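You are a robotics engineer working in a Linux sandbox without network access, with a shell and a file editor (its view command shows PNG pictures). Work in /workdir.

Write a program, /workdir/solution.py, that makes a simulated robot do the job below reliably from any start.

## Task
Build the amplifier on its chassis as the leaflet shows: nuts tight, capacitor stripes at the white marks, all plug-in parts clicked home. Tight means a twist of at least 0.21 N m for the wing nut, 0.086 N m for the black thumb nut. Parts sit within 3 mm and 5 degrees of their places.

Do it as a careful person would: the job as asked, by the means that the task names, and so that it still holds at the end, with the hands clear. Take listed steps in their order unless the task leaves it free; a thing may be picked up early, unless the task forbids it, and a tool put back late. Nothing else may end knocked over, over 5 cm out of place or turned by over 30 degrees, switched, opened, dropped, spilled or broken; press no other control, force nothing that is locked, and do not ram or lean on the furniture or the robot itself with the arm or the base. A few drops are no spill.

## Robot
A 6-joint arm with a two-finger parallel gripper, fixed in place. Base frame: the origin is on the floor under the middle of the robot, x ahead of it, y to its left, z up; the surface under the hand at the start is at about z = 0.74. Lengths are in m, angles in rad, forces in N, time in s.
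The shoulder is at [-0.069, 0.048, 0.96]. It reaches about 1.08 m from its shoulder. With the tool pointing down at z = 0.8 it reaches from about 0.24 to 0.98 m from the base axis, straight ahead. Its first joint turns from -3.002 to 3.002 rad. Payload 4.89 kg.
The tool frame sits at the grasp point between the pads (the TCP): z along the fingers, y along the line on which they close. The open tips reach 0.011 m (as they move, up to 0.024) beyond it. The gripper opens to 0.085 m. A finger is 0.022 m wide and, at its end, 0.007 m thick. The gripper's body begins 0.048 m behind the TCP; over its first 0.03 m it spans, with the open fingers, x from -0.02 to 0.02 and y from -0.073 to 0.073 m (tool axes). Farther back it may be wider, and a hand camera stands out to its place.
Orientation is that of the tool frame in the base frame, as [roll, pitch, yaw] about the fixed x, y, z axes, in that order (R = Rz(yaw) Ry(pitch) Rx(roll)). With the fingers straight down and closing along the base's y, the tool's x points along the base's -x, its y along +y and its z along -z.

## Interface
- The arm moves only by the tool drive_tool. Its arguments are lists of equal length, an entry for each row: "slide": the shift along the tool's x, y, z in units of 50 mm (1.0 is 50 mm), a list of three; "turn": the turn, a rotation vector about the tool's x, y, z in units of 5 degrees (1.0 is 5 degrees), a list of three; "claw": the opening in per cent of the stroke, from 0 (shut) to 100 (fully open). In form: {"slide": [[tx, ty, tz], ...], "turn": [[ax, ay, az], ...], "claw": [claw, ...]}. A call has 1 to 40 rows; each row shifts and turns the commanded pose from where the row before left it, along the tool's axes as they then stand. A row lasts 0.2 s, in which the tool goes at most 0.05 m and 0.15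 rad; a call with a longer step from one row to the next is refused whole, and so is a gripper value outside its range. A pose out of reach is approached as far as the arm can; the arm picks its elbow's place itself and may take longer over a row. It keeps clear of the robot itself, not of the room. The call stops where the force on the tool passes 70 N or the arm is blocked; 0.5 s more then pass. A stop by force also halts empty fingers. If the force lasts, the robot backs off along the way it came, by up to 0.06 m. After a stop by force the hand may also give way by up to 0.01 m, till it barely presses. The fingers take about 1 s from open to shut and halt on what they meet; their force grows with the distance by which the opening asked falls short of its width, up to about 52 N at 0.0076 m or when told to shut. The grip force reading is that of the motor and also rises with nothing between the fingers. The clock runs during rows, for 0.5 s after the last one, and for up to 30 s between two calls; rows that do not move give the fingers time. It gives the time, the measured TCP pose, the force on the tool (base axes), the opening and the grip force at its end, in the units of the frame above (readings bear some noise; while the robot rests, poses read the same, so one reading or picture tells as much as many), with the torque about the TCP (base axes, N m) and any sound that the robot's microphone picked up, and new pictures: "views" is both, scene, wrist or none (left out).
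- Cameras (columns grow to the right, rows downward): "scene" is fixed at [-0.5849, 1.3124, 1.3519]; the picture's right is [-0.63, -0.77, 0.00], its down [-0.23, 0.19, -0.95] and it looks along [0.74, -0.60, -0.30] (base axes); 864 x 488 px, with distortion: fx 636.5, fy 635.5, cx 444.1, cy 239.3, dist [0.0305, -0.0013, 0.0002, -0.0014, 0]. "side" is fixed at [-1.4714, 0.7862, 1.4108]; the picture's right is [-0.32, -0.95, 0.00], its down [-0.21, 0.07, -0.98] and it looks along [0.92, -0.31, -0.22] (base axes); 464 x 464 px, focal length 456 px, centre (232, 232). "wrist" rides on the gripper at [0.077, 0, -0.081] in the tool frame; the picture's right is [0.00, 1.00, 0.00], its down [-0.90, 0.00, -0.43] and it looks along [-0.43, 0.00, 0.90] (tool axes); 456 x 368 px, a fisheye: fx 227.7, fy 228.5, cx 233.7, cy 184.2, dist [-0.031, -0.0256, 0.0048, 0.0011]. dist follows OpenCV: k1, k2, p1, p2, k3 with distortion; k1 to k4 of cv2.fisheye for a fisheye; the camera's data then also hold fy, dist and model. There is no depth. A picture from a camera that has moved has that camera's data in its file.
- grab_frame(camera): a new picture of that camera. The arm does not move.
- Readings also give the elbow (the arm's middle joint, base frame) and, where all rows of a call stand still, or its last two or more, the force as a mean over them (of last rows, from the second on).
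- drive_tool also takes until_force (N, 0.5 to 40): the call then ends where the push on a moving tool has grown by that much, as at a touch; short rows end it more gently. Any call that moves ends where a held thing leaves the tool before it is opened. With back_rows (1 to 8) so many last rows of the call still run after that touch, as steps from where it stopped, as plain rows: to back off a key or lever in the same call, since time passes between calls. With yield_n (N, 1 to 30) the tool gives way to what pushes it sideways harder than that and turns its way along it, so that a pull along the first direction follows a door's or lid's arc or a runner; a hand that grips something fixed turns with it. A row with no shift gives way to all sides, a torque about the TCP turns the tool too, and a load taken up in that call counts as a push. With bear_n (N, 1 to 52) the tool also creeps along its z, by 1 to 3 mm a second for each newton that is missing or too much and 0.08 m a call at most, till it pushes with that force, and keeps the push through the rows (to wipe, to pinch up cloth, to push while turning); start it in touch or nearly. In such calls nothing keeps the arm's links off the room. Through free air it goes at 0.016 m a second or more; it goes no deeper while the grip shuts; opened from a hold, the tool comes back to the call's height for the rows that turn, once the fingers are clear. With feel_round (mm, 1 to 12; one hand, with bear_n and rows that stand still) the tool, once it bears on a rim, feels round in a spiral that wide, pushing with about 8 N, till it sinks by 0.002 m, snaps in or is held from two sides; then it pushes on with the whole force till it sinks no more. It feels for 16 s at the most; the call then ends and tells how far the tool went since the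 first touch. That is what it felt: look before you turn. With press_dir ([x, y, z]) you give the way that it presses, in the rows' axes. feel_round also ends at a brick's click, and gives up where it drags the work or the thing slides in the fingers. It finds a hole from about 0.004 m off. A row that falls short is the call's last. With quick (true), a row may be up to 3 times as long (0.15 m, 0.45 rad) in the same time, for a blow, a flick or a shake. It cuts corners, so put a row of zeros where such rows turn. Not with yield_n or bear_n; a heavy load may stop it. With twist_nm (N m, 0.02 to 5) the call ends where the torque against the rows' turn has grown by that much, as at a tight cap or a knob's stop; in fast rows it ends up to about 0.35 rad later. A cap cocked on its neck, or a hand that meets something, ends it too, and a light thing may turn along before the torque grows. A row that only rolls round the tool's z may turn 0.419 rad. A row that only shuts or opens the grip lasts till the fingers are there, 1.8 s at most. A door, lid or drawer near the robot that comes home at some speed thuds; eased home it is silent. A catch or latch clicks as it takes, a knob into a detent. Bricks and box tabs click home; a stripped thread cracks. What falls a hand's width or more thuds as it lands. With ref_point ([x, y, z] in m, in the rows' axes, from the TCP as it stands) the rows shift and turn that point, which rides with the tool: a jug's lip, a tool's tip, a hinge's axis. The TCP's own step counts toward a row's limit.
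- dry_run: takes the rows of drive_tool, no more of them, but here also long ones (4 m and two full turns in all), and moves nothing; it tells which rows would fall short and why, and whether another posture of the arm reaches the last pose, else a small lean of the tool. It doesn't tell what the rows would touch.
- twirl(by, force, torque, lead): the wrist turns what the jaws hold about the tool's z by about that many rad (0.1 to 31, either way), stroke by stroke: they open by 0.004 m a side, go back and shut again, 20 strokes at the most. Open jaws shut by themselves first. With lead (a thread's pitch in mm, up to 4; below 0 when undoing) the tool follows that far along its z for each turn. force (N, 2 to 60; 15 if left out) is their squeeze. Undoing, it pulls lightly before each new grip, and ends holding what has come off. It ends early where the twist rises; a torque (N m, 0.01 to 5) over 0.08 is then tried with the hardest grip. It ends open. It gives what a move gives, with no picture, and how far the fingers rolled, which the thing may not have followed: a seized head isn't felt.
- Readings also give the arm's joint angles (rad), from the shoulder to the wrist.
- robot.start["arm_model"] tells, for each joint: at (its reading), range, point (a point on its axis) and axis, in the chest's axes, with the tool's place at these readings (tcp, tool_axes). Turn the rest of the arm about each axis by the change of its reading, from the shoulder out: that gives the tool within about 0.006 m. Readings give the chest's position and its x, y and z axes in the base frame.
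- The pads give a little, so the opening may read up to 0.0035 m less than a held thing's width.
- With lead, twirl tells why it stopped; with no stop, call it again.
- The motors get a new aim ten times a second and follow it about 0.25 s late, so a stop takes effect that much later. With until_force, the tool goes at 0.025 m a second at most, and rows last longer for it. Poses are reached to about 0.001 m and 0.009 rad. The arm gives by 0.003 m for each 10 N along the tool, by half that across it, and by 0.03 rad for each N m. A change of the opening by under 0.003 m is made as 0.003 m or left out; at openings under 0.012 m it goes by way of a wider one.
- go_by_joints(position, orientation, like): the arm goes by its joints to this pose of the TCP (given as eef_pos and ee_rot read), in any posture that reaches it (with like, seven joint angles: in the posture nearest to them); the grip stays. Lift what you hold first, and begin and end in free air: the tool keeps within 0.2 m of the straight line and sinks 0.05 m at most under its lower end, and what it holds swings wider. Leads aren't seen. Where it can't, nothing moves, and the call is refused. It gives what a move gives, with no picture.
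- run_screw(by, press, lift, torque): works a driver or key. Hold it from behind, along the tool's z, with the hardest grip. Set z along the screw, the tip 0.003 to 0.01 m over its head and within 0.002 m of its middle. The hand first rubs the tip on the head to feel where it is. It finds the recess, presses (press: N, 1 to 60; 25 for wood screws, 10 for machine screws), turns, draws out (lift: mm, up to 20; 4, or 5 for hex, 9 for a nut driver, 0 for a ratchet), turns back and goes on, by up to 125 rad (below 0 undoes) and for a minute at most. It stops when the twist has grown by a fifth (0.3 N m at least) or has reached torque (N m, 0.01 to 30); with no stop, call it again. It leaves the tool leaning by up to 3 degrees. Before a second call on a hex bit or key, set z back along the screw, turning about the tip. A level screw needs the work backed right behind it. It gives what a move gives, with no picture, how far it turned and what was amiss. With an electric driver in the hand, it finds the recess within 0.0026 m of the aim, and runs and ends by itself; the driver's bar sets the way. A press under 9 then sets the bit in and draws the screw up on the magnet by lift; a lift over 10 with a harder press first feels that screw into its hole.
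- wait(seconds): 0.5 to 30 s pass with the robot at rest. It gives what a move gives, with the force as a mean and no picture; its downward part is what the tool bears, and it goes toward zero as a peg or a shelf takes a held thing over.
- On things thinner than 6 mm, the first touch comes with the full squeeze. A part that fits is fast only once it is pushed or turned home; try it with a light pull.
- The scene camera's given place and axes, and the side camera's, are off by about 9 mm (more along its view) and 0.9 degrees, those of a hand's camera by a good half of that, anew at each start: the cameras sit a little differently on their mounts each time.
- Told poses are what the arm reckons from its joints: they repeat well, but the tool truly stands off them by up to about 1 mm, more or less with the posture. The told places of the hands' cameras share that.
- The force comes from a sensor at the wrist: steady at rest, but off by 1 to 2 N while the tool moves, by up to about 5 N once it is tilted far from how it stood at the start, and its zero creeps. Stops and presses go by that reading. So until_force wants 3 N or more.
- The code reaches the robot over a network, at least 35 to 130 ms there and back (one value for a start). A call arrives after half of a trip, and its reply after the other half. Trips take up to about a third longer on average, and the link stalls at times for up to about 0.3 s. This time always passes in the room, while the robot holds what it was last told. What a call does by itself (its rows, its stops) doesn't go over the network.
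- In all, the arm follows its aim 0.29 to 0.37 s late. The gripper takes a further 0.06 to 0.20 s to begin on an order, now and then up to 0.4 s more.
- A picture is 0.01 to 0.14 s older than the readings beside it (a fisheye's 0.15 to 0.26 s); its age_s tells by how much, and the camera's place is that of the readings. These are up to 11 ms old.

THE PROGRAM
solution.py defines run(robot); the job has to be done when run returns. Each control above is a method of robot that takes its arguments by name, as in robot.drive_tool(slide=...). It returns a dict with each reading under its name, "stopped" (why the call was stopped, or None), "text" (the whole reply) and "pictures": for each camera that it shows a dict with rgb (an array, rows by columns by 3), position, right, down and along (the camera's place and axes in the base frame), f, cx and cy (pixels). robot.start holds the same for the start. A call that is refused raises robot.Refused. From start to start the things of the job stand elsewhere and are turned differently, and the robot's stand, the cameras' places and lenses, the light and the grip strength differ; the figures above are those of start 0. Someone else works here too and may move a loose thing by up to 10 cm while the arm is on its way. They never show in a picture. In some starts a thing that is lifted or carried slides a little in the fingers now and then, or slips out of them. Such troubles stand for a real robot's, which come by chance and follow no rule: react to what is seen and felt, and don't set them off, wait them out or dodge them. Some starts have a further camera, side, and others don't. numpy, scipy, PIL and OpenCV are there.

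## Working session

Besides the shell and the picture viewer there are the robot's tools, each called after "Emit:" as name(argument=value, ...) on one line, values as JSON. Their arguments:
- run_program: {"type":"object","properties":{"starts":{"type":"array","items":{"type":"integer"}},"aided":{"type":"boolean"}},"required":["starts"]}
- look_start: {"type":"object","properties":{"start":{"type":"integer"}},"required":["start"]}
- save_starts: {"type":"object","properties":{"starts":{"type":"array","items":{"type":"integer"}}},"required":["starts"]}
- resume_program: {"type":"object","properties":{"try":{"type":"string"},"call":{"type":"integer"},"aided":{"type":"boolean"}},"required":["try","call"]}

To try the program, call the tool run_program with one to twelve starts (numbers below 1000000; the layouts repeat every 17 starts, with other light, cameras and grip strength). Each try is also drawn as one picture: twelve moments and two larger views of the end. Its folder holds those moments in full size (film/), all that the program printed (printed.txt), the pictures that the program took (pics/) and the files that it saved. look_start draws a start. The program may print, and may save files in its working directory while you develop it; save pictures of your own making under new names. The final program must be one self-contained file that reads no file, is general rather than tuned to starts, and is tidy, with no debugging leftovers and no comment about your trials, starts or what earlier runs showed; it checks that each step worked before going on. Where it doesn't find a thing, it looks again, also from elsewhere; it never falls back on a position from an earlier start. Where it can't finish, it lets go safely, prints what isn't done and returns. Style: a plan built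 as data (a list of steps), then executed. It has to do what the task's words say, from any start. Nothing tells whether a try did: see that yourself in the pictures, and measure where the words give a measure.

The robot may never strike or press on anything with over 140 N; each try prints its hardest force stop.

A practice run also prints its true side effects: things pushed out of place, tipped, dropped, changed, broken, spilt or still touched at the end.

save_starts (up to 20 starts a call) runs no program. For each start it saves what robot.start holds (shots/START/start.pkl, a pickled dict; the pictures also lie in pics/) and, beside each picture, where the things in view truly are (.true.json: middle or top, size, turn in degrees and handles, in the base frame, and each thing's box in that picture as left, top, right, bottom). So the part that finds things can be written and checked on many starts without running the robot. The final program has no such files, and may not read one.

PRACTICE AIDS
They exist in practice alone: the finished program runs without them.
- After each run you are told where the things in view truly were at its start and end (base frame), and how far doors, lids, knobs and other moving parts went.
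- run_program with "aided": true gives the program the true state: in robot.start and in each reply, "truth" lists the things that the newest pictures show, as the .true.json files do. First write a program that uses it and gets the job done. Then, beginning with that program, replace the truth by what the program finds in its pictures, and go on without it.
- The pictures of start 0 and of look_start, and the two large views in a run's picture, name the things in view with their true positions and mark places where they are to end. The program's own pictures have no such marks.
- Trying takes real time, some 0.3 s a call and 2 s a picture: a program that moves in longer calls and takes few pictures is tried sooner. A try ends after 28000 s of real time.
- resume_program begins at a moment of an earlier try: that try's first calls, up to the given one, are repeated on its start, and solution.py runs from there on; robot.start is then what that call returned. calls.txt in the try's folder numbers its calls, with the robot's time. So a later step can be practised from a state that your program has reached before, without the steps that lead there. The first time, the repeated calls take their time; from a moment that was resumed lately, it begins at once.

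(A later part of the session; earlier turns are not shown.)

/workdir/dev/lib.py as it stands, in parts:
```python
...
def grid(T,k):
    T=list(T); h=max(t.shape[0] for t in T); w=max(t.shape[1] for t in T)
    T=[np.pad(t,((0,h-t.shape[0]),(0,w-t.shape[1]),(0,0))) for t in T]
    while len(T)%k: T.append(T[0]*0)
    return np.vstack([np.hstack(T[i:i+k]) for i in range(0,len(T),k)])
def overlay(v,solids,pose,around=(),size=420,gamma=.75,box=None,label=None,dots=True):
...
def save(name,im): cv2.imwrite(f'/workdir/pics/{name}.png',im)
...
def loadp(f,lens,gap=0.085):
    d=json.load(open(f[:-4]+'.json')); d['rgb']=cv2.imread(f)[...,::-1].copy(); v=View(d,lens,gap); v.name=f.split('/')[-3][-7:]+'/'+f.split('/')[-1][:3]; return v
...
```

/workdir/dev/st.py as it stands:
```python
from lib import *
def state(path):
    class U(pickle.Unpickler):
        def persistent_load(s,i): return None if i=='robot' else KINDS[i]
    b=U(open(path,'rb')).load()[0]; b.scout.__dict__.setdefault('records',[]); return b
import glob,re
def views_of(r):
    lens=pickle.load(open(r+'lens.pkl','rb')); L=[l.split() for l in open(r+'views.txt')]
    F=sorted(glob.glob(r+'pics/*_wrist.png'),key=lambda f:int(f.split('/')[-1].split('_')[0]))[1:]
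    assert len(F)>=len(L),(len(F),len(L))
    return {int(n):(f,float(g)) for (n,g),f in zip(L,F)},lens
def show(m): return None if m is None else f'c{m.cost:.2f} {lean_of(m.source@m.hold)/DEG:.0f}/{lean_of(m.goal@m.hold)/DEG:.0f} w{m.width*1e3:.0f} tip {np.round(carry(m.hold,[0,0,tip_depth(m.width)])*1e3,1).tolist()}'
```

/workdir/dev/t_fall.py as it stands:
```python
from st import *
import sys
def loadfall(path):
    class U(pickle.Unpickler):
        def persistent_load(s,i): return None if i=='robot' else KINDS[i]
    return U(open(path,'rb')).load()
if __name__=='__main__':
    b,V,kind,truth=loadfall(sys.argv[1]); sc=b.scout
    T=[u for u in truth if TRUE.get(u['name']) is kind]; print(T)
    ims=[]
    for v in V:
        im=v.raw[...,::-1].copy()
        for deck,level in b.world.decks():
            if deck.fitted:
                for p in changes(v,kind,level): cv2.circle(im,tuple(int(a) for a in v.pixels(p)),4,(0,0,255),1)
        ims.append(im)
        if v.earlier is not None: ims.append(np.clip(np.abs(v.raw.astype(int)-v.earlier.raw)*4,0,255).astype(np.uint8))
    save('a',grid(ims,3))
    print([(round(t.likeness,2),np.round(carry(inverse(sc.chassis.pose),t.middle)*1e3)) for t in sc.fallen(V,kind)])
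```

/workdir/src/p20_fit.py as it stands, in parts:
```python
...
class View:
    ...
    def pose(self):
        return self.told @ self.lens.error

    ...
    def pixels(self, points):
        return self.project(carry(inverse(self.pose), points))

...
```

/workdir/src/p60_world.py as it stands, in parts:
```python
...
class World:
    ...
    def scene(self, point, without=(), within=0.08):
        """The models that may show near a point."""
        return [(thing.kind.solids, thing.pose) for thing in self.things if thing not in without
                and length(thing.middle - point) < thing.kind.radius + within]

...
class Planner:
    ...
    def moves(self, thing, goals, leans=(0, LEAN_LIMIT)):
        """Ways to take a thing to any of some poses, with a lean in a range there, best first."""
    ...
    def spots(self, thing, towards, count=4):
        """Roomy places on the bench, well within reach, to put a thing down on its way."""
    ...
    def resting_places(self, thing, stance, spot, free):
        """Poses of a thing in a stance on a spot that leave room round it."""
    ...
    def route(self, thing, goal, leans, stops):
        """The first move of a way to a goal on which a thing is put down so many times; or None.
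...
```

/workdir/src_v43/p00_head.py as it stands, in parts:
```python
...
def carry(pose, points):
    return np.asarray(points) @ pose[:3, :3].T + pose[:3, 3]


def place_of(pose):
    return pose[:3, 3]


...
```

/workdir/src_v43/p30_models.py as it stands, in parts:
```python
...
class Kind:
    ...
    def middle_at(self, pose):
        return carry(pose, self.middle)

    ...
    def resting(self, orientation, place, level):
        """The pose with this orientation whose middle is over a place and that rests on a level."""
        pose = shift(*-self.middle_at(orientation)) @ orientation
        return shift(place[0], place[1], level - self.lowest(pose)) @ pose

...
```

```bash
cd /workdir && cut -c1-200 runs/044_start60/log.txt; echo; cut -c1-200 runs/044_start61/log.txt
```

```text
35 stock 64 s level -0.3 mount [-3.5, -4.6, -4.2, -7.1, 8.4, 1.2] [('chassis', 1.0), ('leaflet', 1.0), ('main bo', 0.61), ('rubber ', 0.65), ('clamp d', 0.64), ('ring tr', 0.59), ('fuse co', 0.67), ('
35 == left grey knob real 64
43  examine grey knob->grey knob merit 1.16 at [373.4, -86.4, 7.4] moved [-0.9, -0.3, 0.0] z [0.0, 0.0, 1.0]  
43  take cost -0.86 lean 0/0 w16 tip [0.0, 0.0, 1.0]
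52    hover [-0.0, 0.1, 0.0] 0.53 last 0.46 gap 0.016 F [0.0, -0.4, -0.3]
53   stop: TEST DROP: the held thing left the tool [0.6, -0.8, 0.0] 0.0484
53 !! Setback: the arm stopped: TEST DROP: the held thing left the tool.
62   FALL at [75.8, -32.8, 128.2] truly [([233.7, -38.5, 15.3], 90), ([530.9, -111.3, 8.3], 0)]
68  examine grey knob->grey knob merit -0.06 at [149.2, 58.0, 15.9] moved [-3.5, -15.7, -0.1] z [-0.5, 0.1, -0.9] DOUBT 
74  examine grey knob->grey knob merit 0.94 at [234.5, -39.2, 15.8] moved [-2.3, 0.8, -0.0] z [1.0, 0.0, -0.0]  | true bbed knob d[0.0, -1.0, 0.5] tilt 90
74  take cost -0.14 lean 45/45 w16 tip [2.4, 0.0, 3.8]
83    hover [-0.3, -0.0, -0.0] 0.34 last 0.50 gap 0.0148 F [0.1, 0.7, -1.9]
93   sink -0.9:0 -1.6:-0 -2.6:-0 -3.5:-0 -4.7:0 -5.5:1 -5.5:3 F [-1.1, 0.2, 2.3]
102  examine grey knob->grey knob merit 1.19 at [274.3, -150.0, 7.8] moved [-0.7, -0.3, 0.1] z [1.0, -0.0, 0.0]  
102  take cost -1.00 lean 0/0 w16 tip [-5.0, 0.0, 7.0]
111    hover [-0.1, 0.1, -0.0] 0.51 last 0.43 gap 0.0148 F [-0.1, -0.5, -0.4]
121   sink -0.5:0 -1.8:0 -2.8:0 -3.7:0 -4.8:0 -5.8:0 -6.1:2 F [-0.5, 0.0, 2.3]
130  examine grey knob->grey knob merit 1.09 at [275.7, -150.8, 7.8] moved [-0.7, -1.4, 1.1] z [1.0, -0.0, 0.0]  | true bbed knob d[0.0, -1.0, 0.5] tilt 90
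130  take cost -1.00 lean 0/0 w16 tip [-5.0, 0.0, 7.0]
139    hover [0.1, 0.1, -0.0] 0.50 last 0.53 gap 0.0148 F [0.5, -0.1, -0.8]
148   sink -1.2:0 -2.3:1 -3.1:1 -4.2:1 -5.1:1 -5.5:2 F [-0.4, -0.2, 2.2]
157  examine grey knob->grey knob merit 1.13 at [275.7, -150.7, 7.8] moved [-0.1, -1.1, -0.1] z [1.0, -0.0, 0.0]  | true bbed knob d[0.0, -0.9, 0.5] tilt 90
157  take cost -1.00 lean 0/0 w16 tip [-5.0, 0.0, 7.0]
166    hover [0.0, 0.1, -0.0] 0.52 last 0.49 gap 0.0148 F [-0.2, -0.3, -0.6]
176   sink -1.2:0 -2.0:0 -2.9:0 -4.0:-0 -4.9:0 -5.6:2 -5.6:5 F [-0.6, -0.4, 5.6]
186  examine grey knob->grey knob merit 1.20 at [275.6, -150.1, 7.8] moved [-0.0, -0.9, 0.1] z [1.0, -0.0, 0.0]  | true bbed knob d[0.4, -1.4, 0.5] tilt 90
186  take cost -1.00 lean 0/0 w16 tip [-5.0, 0.0, 7.0]
195    hover [-0.1, 0.1, -0.0] 0.53 last 0.50 gap 0.0148 F [-0.5, -0.6, -0.2]
205   sink -0.8:-0 -2.0:-0 -3.0:0 -4.0:-0 -5.0:-0 -5.4:2 -5.4:5 F [-0.8, -0.2, 5.9]
215  examine grey knob->grey knob merit 1.18 at [276.2, -150.6, 7.8] moved [-0.1, -0.9, -0.1] z [1.0, -0.0, -0.0]  
215  take cost -1.00 lean 0/0 w16 tip [-5.0, 0.0, 7.0]
224    hover [-0.1, 0.0, -0.0] 0.53 last 0.50 gap 0.0148 F [0.2, -0.5, -0.5]
234   sink -0.7:0 -1.7:-0 -2.9:0 -3.8:0 -4.8:0 -5.2:2 -5.2:5 F [-1.0, -0.2, 5.8]
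238 !! Setback: the grey knob cannot be taken so that it fits.
245  examine grey knob->grey knob merit 1.12 at [276.1, -150.8, 7.8] moved [-0.4, -1.2, 0.1] z [1.0, -0.0, 0.0]  | true bbed knob d[0.3, -1.3, 0.5] tilt 90
245  take cost -1.00 lean 0/0 w16 tip [-5.0, 0.0, 7.0]
254    hover [-0.2, 0.1, -0.0] 0.49 last 0.50 gap 0.0148 F [-0.2, -0.2, -0.5]
263   sink -0.9:0 -1.9:0 -2.9:0 -4.1:-0 -5.1:-0 -5.2:2 F [-0.1, 0.0, 2.7]
272  examine grey knob->grey knob merit 1.18 at [275.2, -150.5, 7.8] moved [-0.3, -0.8, 0.1] z [1.0, 0.0, 0.0]  
272  take cost -1.00 lean 0/0 w16 tip [-5.0, -0.0, 7.0]
281    hover [-0.1, -0.0, -0.0] 0.52 last 0.44 gap 0.0148 F [-0.3, 0.2, 0.1]
290   sink -0.8:0 -1.9:0 -2.8:0 -3.8:0 -4.8:1 -4.8:3 F [-0.8, -0.1, 3.4]
299  examine grey knob->grey knob merit 1.16 at [275.4, -150.3, 7.8] moved [-0.4, -0.9, 0.1] z [1.0, -0.0, 0.0]  | true bbed knob d[0.2, -1.4, 0.5] tilt 90
299  take cost -1.00 lean 0/0 w16 tip [-5.0, 0.0, 7.0]
308    hover [-0.1, 0.1, -0.0] 0.50 last 0.47 gap 0.0148 F [0.0, -0.3, 0.2]
318   sink -0.8:-0 -1.9:-0 -2.9:0 -3.9:0 -4.9:0 -5.4:2 -5.4:5 F [-0.9, -0.1, 5.8]
328  examine grey knob->grey knob merit 1.21 at [275.7, -150.4, 7.8] moved [0.1, -1.4, 0.1] z [1.0, -0.0, 0.0]  
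328  take cost -1.00 lean 0/0 w16 tip [-5.0, 0.0, 7.0]
337    hover [-0.1, 0.1, -0.0] 0.58 last 0.54 gap 0.0148 F [0.1, -0.3, 0.3]
347   sink -0.9:-0 -1.8:-0 -3.0:-0 -4.1:-0 -5.0:-1 -5.1:2 -5.1:5 F [-0.8, -0.2, 6.0]
356  examine grey knob->grey knob merit 1.16 at [275.4, -150.3, 7.8] moved [0.0, -0.8, -0.0] z [1.0, 0.0, -0.0]  | true bbed knob d[0.1, -1.4, 0.5] tilt 90
356  take cost -1.00 lean 0/0 w16 tip [-5.0, -0.0, 7.0]
365    hover [-0.1, -0.1, -0.0] 0.53 last 0.53 gap 0.0148 F [0.1, 0.1, 0.0]
374   sink -1.1:0 -2.0:-0 -3.3:-0 -4.0:-0 -4.9:0 -4.9:2 F [-0.8, 0.2, 3.1]
383  examine grey knob->grey knob merit 1.14 at [275.6, -150.2, 7.8] moved [0.0, -0.8, -0.2] z [1.0, -0.0, 0.0]  | true bbed knob d[0.4, -0.5, 0.5] tilt 90
383  take cost -1.00 lean 0/0 w16 tip [-5.0, 0.0, 7.0]
392    hover [-0.1, -0.0, -0.0] 0.52 last 0.47 gap 0.0148 F [-0.3, -0.4, 0.1]
401   sink -0.9:0 -2.0:0 -2.9:0 -3.9:0 -4.9:1 -4.9:3 F [-0.7, -0.5, 3.6]
404 !! Setback: the grey knob cannot be taken so that it fits.
405 RESULT grey knob False
405 == fuse cover real 3506
413  examine fuse cover->fuse cover merit 1.35 at [212.4, -279.2, 9.2] moved [-1.1, -0.6, -0.0] z [-0.0, 0.0, 1.0]  | true use cover d[0.3, -1.7, -0.1] tilt 0
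413  take cost -0.86 lean 0/0 w45 tip [-0.0, 0.0, 2.0]
422    hover [-0.0, 0.1, -0.0] 0.65 last 0.57 gap 0.0452 F [0.3, -0.6, -0.2]
423   stop: TEST DROP: the held thing left the tool [0.2, -0.7, 0.4] 0.078
423 !! Setback: the arm stopped: TEST DROP: the held thing left the tool.
432   FALL at [141.1, -148.6, 89.8] truly [([209.5, -276.8, 9.3], 0)]
438  examine fuse cover->fuse cover merit 1.43 at [210.8, -277.9, 9.2] moved [1.0, -0.1, 0.0] z [0.0, 0.0, 1.0]  | true use cover d[0.1, -1.6, -0.1] tilt 0
438  take cost -0.86 lean 0/0 w45 tip [-0.0, 0.0, 2.0]
447    hover [0.0, 0.0, 0.0] 0.76 last 0.73 gap 0.0452 F [-0.2, -0.2, 0.0]
456   sink -0.8:0 -1.9:0 -2.7:-0 -3.9:-0 -4.9:0 -5.2:2 F [0.1, -0.4, 2.7]
463  examine fuse cover->fuse cover merit 1.55 at [-39.9, -175.5, 9.2] moved [-0.4, -1.5, -0.2] z [0.0, 0.0, 1.0]  | true use cover d[0.8, -0.7, -0.1] tilt 0
463 RESULT fuse cover True
463 == control board real 3590
471  examine control board->control board merit 0.84 at [76.0, -195.8, 15.5] moved [-0.0, 1.2, 0.0] z [0.0, -0.0, 1.0]  | true rol board d[1.2, -1.3, 0.2] tilt 0
471  take cost -0.89 lean 0/0 w13 tip [5.0, 0.0, 11.5]
480    hover [-0.0, 0.1, 0.0] 0.39 last 0.46 gap 0.0128 F [-0.1, -0.2, -0.6]
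481   stop: TEST DROP: the held thing left the tool [-0.2, -0.7, 0.3] 0.0456
481 !! Setback: the arm stopped: TEST DROP: the held thing left the tool.
490   FALL at [100.4, -34.5, 117.4] truly [([93.8, -57.2, 23.3], 0)]
496  examine control board->control board merit 0.82 at [95.3, -57.6, 23.7] moved [-1.6, -0.7, 0.0] z [0.0, -0.0, 1.0]  | true rol board d[0.7, -1.4, 0.4] tilt 0
496  take cost -0.91 lean 0/0 w13 tip [5.0, 0.0, 11.5]
505    hover [-0.1, 0.1, -0.0] 0.34 last 0.40 gap 0.0128 F [-0.1, -0.4, -0.2]
513   sink -1.2:0 -2.3:-0 -3.2:-0 -4.2:-0 -4.3:2 F [-0.8, -0.4, 3.0]
520  examine control board->control board merit 0.94 at [69.4, -191.1, 15.5] moved [-1.1, 0.3, -0.4] z [0.0, 0.0, 1.0]  | true rol board d[0.9, -1.2, 0.2] tilt 0
520 RESULT control board True

35 stock 67 s level 0.6 mount [3.8, -2.4, -4.3, -0.9, 4.6, -3.5] [('chassis', 1.0), ('leaflet', 1.0), ('main bo', 0.48), ('rubber ', 0.72), ('clamp d', 0.59), ('ring tr', 0.58), ('fuse co', 0.69), ('c
35 == left grey knob real 67
43  examine grey knob->grey knob merit 1.05 at [518.6, 94.6, 7.5] moved [0.0, 0.6, 0.0] z [0.0, 0.0, 1.0]  
43  take cost -0.86 lean 0/0 w16 tip [0.0, 0.0, 1.0]
52    hover [0.1, -0.0, 0.0] 0.45 last 0.38 gap 0.016 F [-0.1, -0.8, -0.2]
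53   stop: TEST DROP: the held thing left the tool [0.1, -0.7, 0.2] 0.0486
53 !! Setback: the arm stopped: TEST DROP: the held thing left the tool.
62   FALL at [75.2, -33.3, 129.1] truly []
68  examine grey knob->grey knob merit 0.15 at [-97.3, -59.3, 3.2] moved [0.8, 13.9, -12.8] z [1.0, -0.0, -0.2] DOUBT 
74  examine grey knob->grey knob merit 0.30 at [186.7, -130.7, 10.0] moved [-3.5, -2.1, -2.4] z [-0.9, -0.0, 0.4] DOUBT | true fier card d[-6.3, 9.7, 3.6] tilt 90
80  examine grey knob->grey knob merit 0.34 at [206.6, 76.2, 7.4] moved [3.5, 0.1, -11.4] z [0.0, 0.0, 1.0] DOUBT 
104  examine grey knob->grey knob merit 1.16 at [281.0, 98.0, 7.4] moved [0.2, -0.1, 0.0] z [-0.0, 0.0, 1.0]  
104  take cost -0.80 lean 0/0 w16 tip [0.0, 0.0, 2.0]
113    hover [0.0, -0.0, 0.0] 0.58 last 0.54 gap 0.016 F [0.0, -0.5, -0.7]
123   sink -1.0:-0 -1.9:-0 -3.0:-1 -4.0:-1 -5.1:-1 -5.2:2 -5.2:4 F [-0.6, -0.8, 5.1]
130  examine grey knob->grey knob merit 1.26 at [294.9, 115.0, 7.4] moved [-0.0, 0.3, -0.1] z [-0.0, 0.0, 1.0]  
130 RESULT grey knob True
130 == fuse cover real 270
138  examine fuse cover->fuse cover merit 1.36 at [457.1, 90.8, 9.2] moved [-0.3, -0.4, -0.0] z [0.0, 0.0, 1.0]  | true use cover d[0.4, -1.1, 0.8] tilt 0
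138  take cost -0.86 lean 0/0 w45 tip [-0.0, 0.0, 2.0]
147    hover [-0.1, 0.0, 0.0] 0.72 last 0.72 gap 0.0451 F [-0.3, -0.2, -0.3]
148   stop: TEST DROP: the held thing left the tool [0.1, -0.5, 0.3] 0.0781
148 !! Setback: the arm stopped: TEST DROP: the held thing left the tool.
157   FALL at [196.6, 80.8, 96.5] truly [([480.9, 87.8, 8.4], 0)]
163  examine fuse cover->fuse cover merit 1.38 at [482.5, 88.0, 9.2] moved [-1.0, 0.6, -0.0] z [-0.0, -0.0, 1.0]  | true use cover d[1.3, -1.1, 0.8] tilt 0
163  take cost -0.86 lean 0/0 w45 tip [-0.0, 0.0, 2.0]
172    hover [-0.1, 0.1, -0.0] 0.66 last 0.53 gap 0.0451 F [0.0, -0.2, 0.1]
181   sink -1.0:-0 -1.9:-0 -2.9:-0 -4.0:0 -4.6:1 -4.6:3 F [-0.5, -0.2, 3.5]
188  examine fuse cover->fuse cover merit 1.50 at [424.3, -159.6, 9.2] moved [-0.5, 0.3, -0.0] z [-0.0, -0.0, 1.0]  | true use cover d[0.6, -0.3, 0.8] tilt 0
188 RESULT fuse cover True
188 == control board real 348
196  examine control board->control board merit 0.87 at [229.4, 52.2, 15.5] moved [-0.1, 1.0, 0.0] z [0.0, -0.0, 1.0]  | true rol board d[1.5, -0.7, 1.1] tilt 0
196  take cost -0.90 lean 0/0 w13 tip [5.0, 0.0, 11.5]
205    hover [-0.0, 0.1, 0.0] 0.41 last 0.42 gap 0.0128 F [0.1, -0.5, -0.5]
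206   stop: TEST DROP: the held thing left the tool [0.5, -0.7, -0.5] 0.0454
206 !! Setback: the arm stopped: TEST DROP: the held thing left the tool.
215   FALL at [165.9, 19.6, 102.1] truly [([198.9, 43.7, 14.4], 0)]
221  examine control board->control board merit 0.79 at [200.4, 44.5, 15.5] moved [10.7, -6.6, -8.2] z [0.0, -0.0, 1.0]  | true rol board d[1.6, -0.6, 1.1] tilt 0
221  take cost -0.92 lean 0/0 w13 tip [5.0, 0.0, 11.5]
230   stop: stopped in row 4: the held thing left the tool; the commande [-0.2, -0.2, -0.7] 0.0029
230 !! Setback: the arm stopped: stopped in row 4: the held thing left the tool; the commanded pose is now the measured one.
239   FALL at [197.4, 48.3, 84.3] truly [([217.2, 60.8, 10.4], 124)]
245  examine control board->control board merit 0.83 at [218.2, 62.2, 10.8] moved [21.8, 24.3, -12.9] z [-0.0, 0.8, -0.5]  | true rol board d[1.7, 0.3, 0.4] tilt 124
245  take cost 2.03 lean 3/3 w6 tip [5.0, 1.6, 33.8]
254    hover [0.2, 1.3, -0.0] 0.42 last 0.51 gap 0.0061 F [0.1, 0.1, -1.0]
264   sink -0.8:0 -2.1:0 -3.2:0 -4.3:0 -5.5:0 -5.5:0 -6.3:3 F [0.0, -0.2, 2.5]
273  examine control board->control board merit 0.79 at [243.8, 54.9, 11.2] moved [-1.4, 1.0, -0.1] z [-0.0, 0.8, -0.5]  | true rol board d[0.6, 1.0, 0.8] tilt 124
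273  take cost 1.94 lean 3/3 w6 tip [5.0, 0.8, 34.3]
282    hover [-0.2, 0.4, 0.0] 0.45 last 0.53 gap 0.0061 F [0.1, -0.9, -0.7]
292   sink -1.2:-0 -2.5:-0 -3.5:-0 -3.5:-0 -4.5:-0 -5.5:0 -5.7:2 F [-0.0, -0.6, 2.7]
301  examine control board->control board merit 0.77 at [244.2, 54.9, 11.1] moved [-1.2, 1.0, -0.1] z [-0.0, 0.8, -0.5]  | true rol board d[0.9, 0.7, 0.6] tilt 124
301  take cost 1.94 lean 3/3 w6 tip [5.0, 0.8, 34.3]
310    hover [-0.2, 0.6, 0.0] 0.44 last 0.52 gap 0.0061 F [0.0, -1.0, -0.4]
321   sink -0.8:-0 -2.0:-0 -3.2:-0 -4.3:-1 -5.5:-0 -6.5:-0 -6.7:2 -6.7:5 F [-0.2, -0.6, 5.4]
330  examine control board->control board merit 0.79 at [243.8, 53.8, 11.1] moved [-1.8, 1.3, -0.3] z [-0.0, 0.8, -0.5]  | true rol board d[0.8, 1.2, 0.7] tilt 124
330  take cost 1.94 lean 3/3 w6 tip [5.0, 0.8, 34.3]
339    hover [-0.1, 0.3, 0.0] 0.45 last 0.51 gap 0.0061 F [-0.1, 0.1, -0.6]
350   sink -1.5:0 -2.3:0 -3.5:0 -3.4:0 -4.8:1 -5.7:0 -6.2:2 -6.5:3 F [0.0, 0.2, 3.5]
359  examine control board->control board merit 0.79 at [243.6, 54.1, 10.8] moved [-1.5, 0.7, -0.2] z [-0.0, 0.8, -0.5]  | true rol board d[0.8, 0.6, 0.3] tilt 124
359  take cost 2.04 lean 3/3 w6 tip [5.0, 1.6, 33.8]
368    hover [-0.3, 0.9, 0.0] 0.46 last 0.54 gap 0.0061 F [-0.2, -0.3, -0.1]
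379   sink -1.3:-0 -2.2:-0 -3.4:-0 -4.5:-0 -4.5:-0 -6.4:-0 -7.2:1 -7.3:3 F [-0.3, -0.3, 2.9]
388  examine control board->control board merit 0.74 at [244.4, 53.3, 11.3] moved [-1.5, 0.4, 0.4] z [-0.0, 0.8, -0.5]  | true rol board d[0.9, 0.4, 0.8] tilt 124
388  take cost 1.91 lean 3/3 w6 tip [5.0, 0.8, 34.3]
397    hover [-0.5, 1.3, -0.0] 0.42 last 0.49 gap 0.0061 F [-0.2, -0.4, -0.1]
407   sink -1.0:-0 -2.1:0 -3.4:-0 -4.7:-0 -5.7:-0 -5.7:-0 -5.8:3 F [-0.1, -0.2, 2.6]
410 !! Setback: the control board cannot be taken so that it fits.
411 RESULT control board False
```

```bash
cd /workdir/dev && cat > t_route.py <<'E'
from t_fall import *
import cProfile,pstats
b,V,t,p0,truth=loadfall('../runs/044_start60/ex0074.pkl'); C=b.scout.chassis.pose; step=PLAN[16]
goal=C@PLAN[4].seat@PLAN[15].seat@step.seat
print(np.round(t.pose[:3,:3],2))
save('a',np.hstack([overlay(v,t.kind.solids,t.pose,b.world.scene(t.middle,[t]),size=300,dots=d) for v in V for d in (0,)]))
t0=time.time(); m=b.planner.route(t,goal,(0,.02),1); print(show(m),time.time()-t0, m and np.round(m.goal[2,:3],2))
t.pose=t.kind.resting(X_UP,carry(C,(.275,-.15,0)),b.world.level)
t0=time.time(); m=b.planner.route(t,goal,(0,.02),1); print(show(m),time.time()-t0)
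pr=cProfile.Profile(); pr.enable()
spot,free=next(b.planner.spots(t,place_of(goal))); M=b.planner.moves(t,b.planner.resting_places(t,X_UP,spot,free)); print(len(M))
pr.disable(); pstats.Stats(pr).sort_stats('cumtime').print_stats(12)
E
python t_route.py 2>&1 | cut -c1-150
```

```text
[[ 0.   -0.66  0.75]
 [-0.   -0.75 -0.66]
 [ 1.    0.   -0.  ]]
None 5.1585564613342285 None
None 0.9205021858215332
394
         1804216 function calls in 4.796 seconds

   Ordered by: cumulative time
   List reduced from 179 to 12 due to restriction <12>

   ncalls  tottime  percall  cumtime  percall filename:lineno(function)
        1    0.004    0.004    4.790    4.790 /workdir/src/p60_world.py:201(moves)
       54    0.019    0.000    4.752    0.088 /workdir/src/p60_world.py:205(cheapest)
      501    0.123    0.000    4.712    0.009 /workdir/src/p60_world.py:187(seating_costs)
     1199    1.053    0.001    2.965    0.002 /workdir/src/p60_world.py:77(room)
      817    0.031    0.000    1.119    0.001 /workdir/src/p60_world.py:71(headroom)
     2463    0.139    0.000    0.993    0.000 /workdir/src/p50_find.py:298(at)
      501    0.006    0.000    0.842    0.002 /workdir/src/p60_world.py:176(posture_cost)
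    58426    0.191    0.000    0.728    0.000 /workdir/src/p00_head.py:80(lengths)
      435    0.002    0.000    0.672    0.002 /workdir/src/p60_world.py:165(body_room)
     2484    0.329    0.000    0.604    0.000 /workdir/src/p50_find.py:295(index)
    35020    0.501    0.000    0.504    0.000 /workdir/src/p00_head.py:60(carry)
```

View /workdir/pics/a.png

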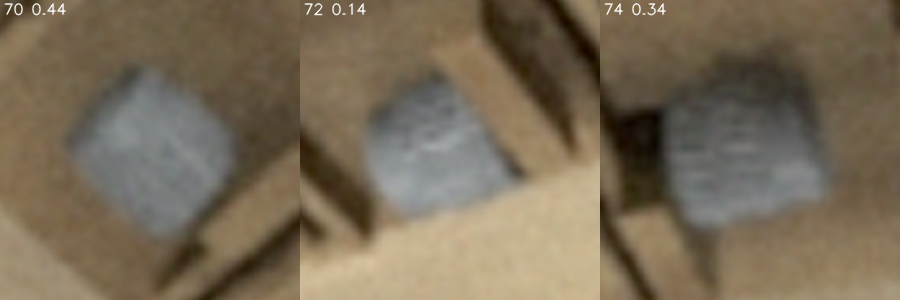

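```bash
cd /workdir/dev && cat > t_k.py <<'E'
from t_fall import *
ims=[]
b,V,t,p0,truth=loadfall('../runs/044_start61/ex0104.pkl')
ims+=[overlay(v,t.kind.solids,t.pose,(),size=260,dots=0) for v in V]
F,lens=views_of('../runs/044_start60/'); b,V,t,p0,truth=loadfall('../runs/044_start60/ex0074.pkl'); C=b.scout.chassis.pose
P=t.kind.resting(X_UP,carry(C,(.2755,-.1505,0)),b.world.level)
for k in [k for k in sorted(F) if 98<k<275][:17]:
    v=loadp(F[k][0],b.arm.lens,F[k][1]); ims.append(overlay(v,t.kind.solids,P,(),size=260,dots=0,box=(v.pixels(t.kind.middle_at(P)),24)))
save('a',grid(ims,5))
E
python t_k.py
```

```text
(no output)
```

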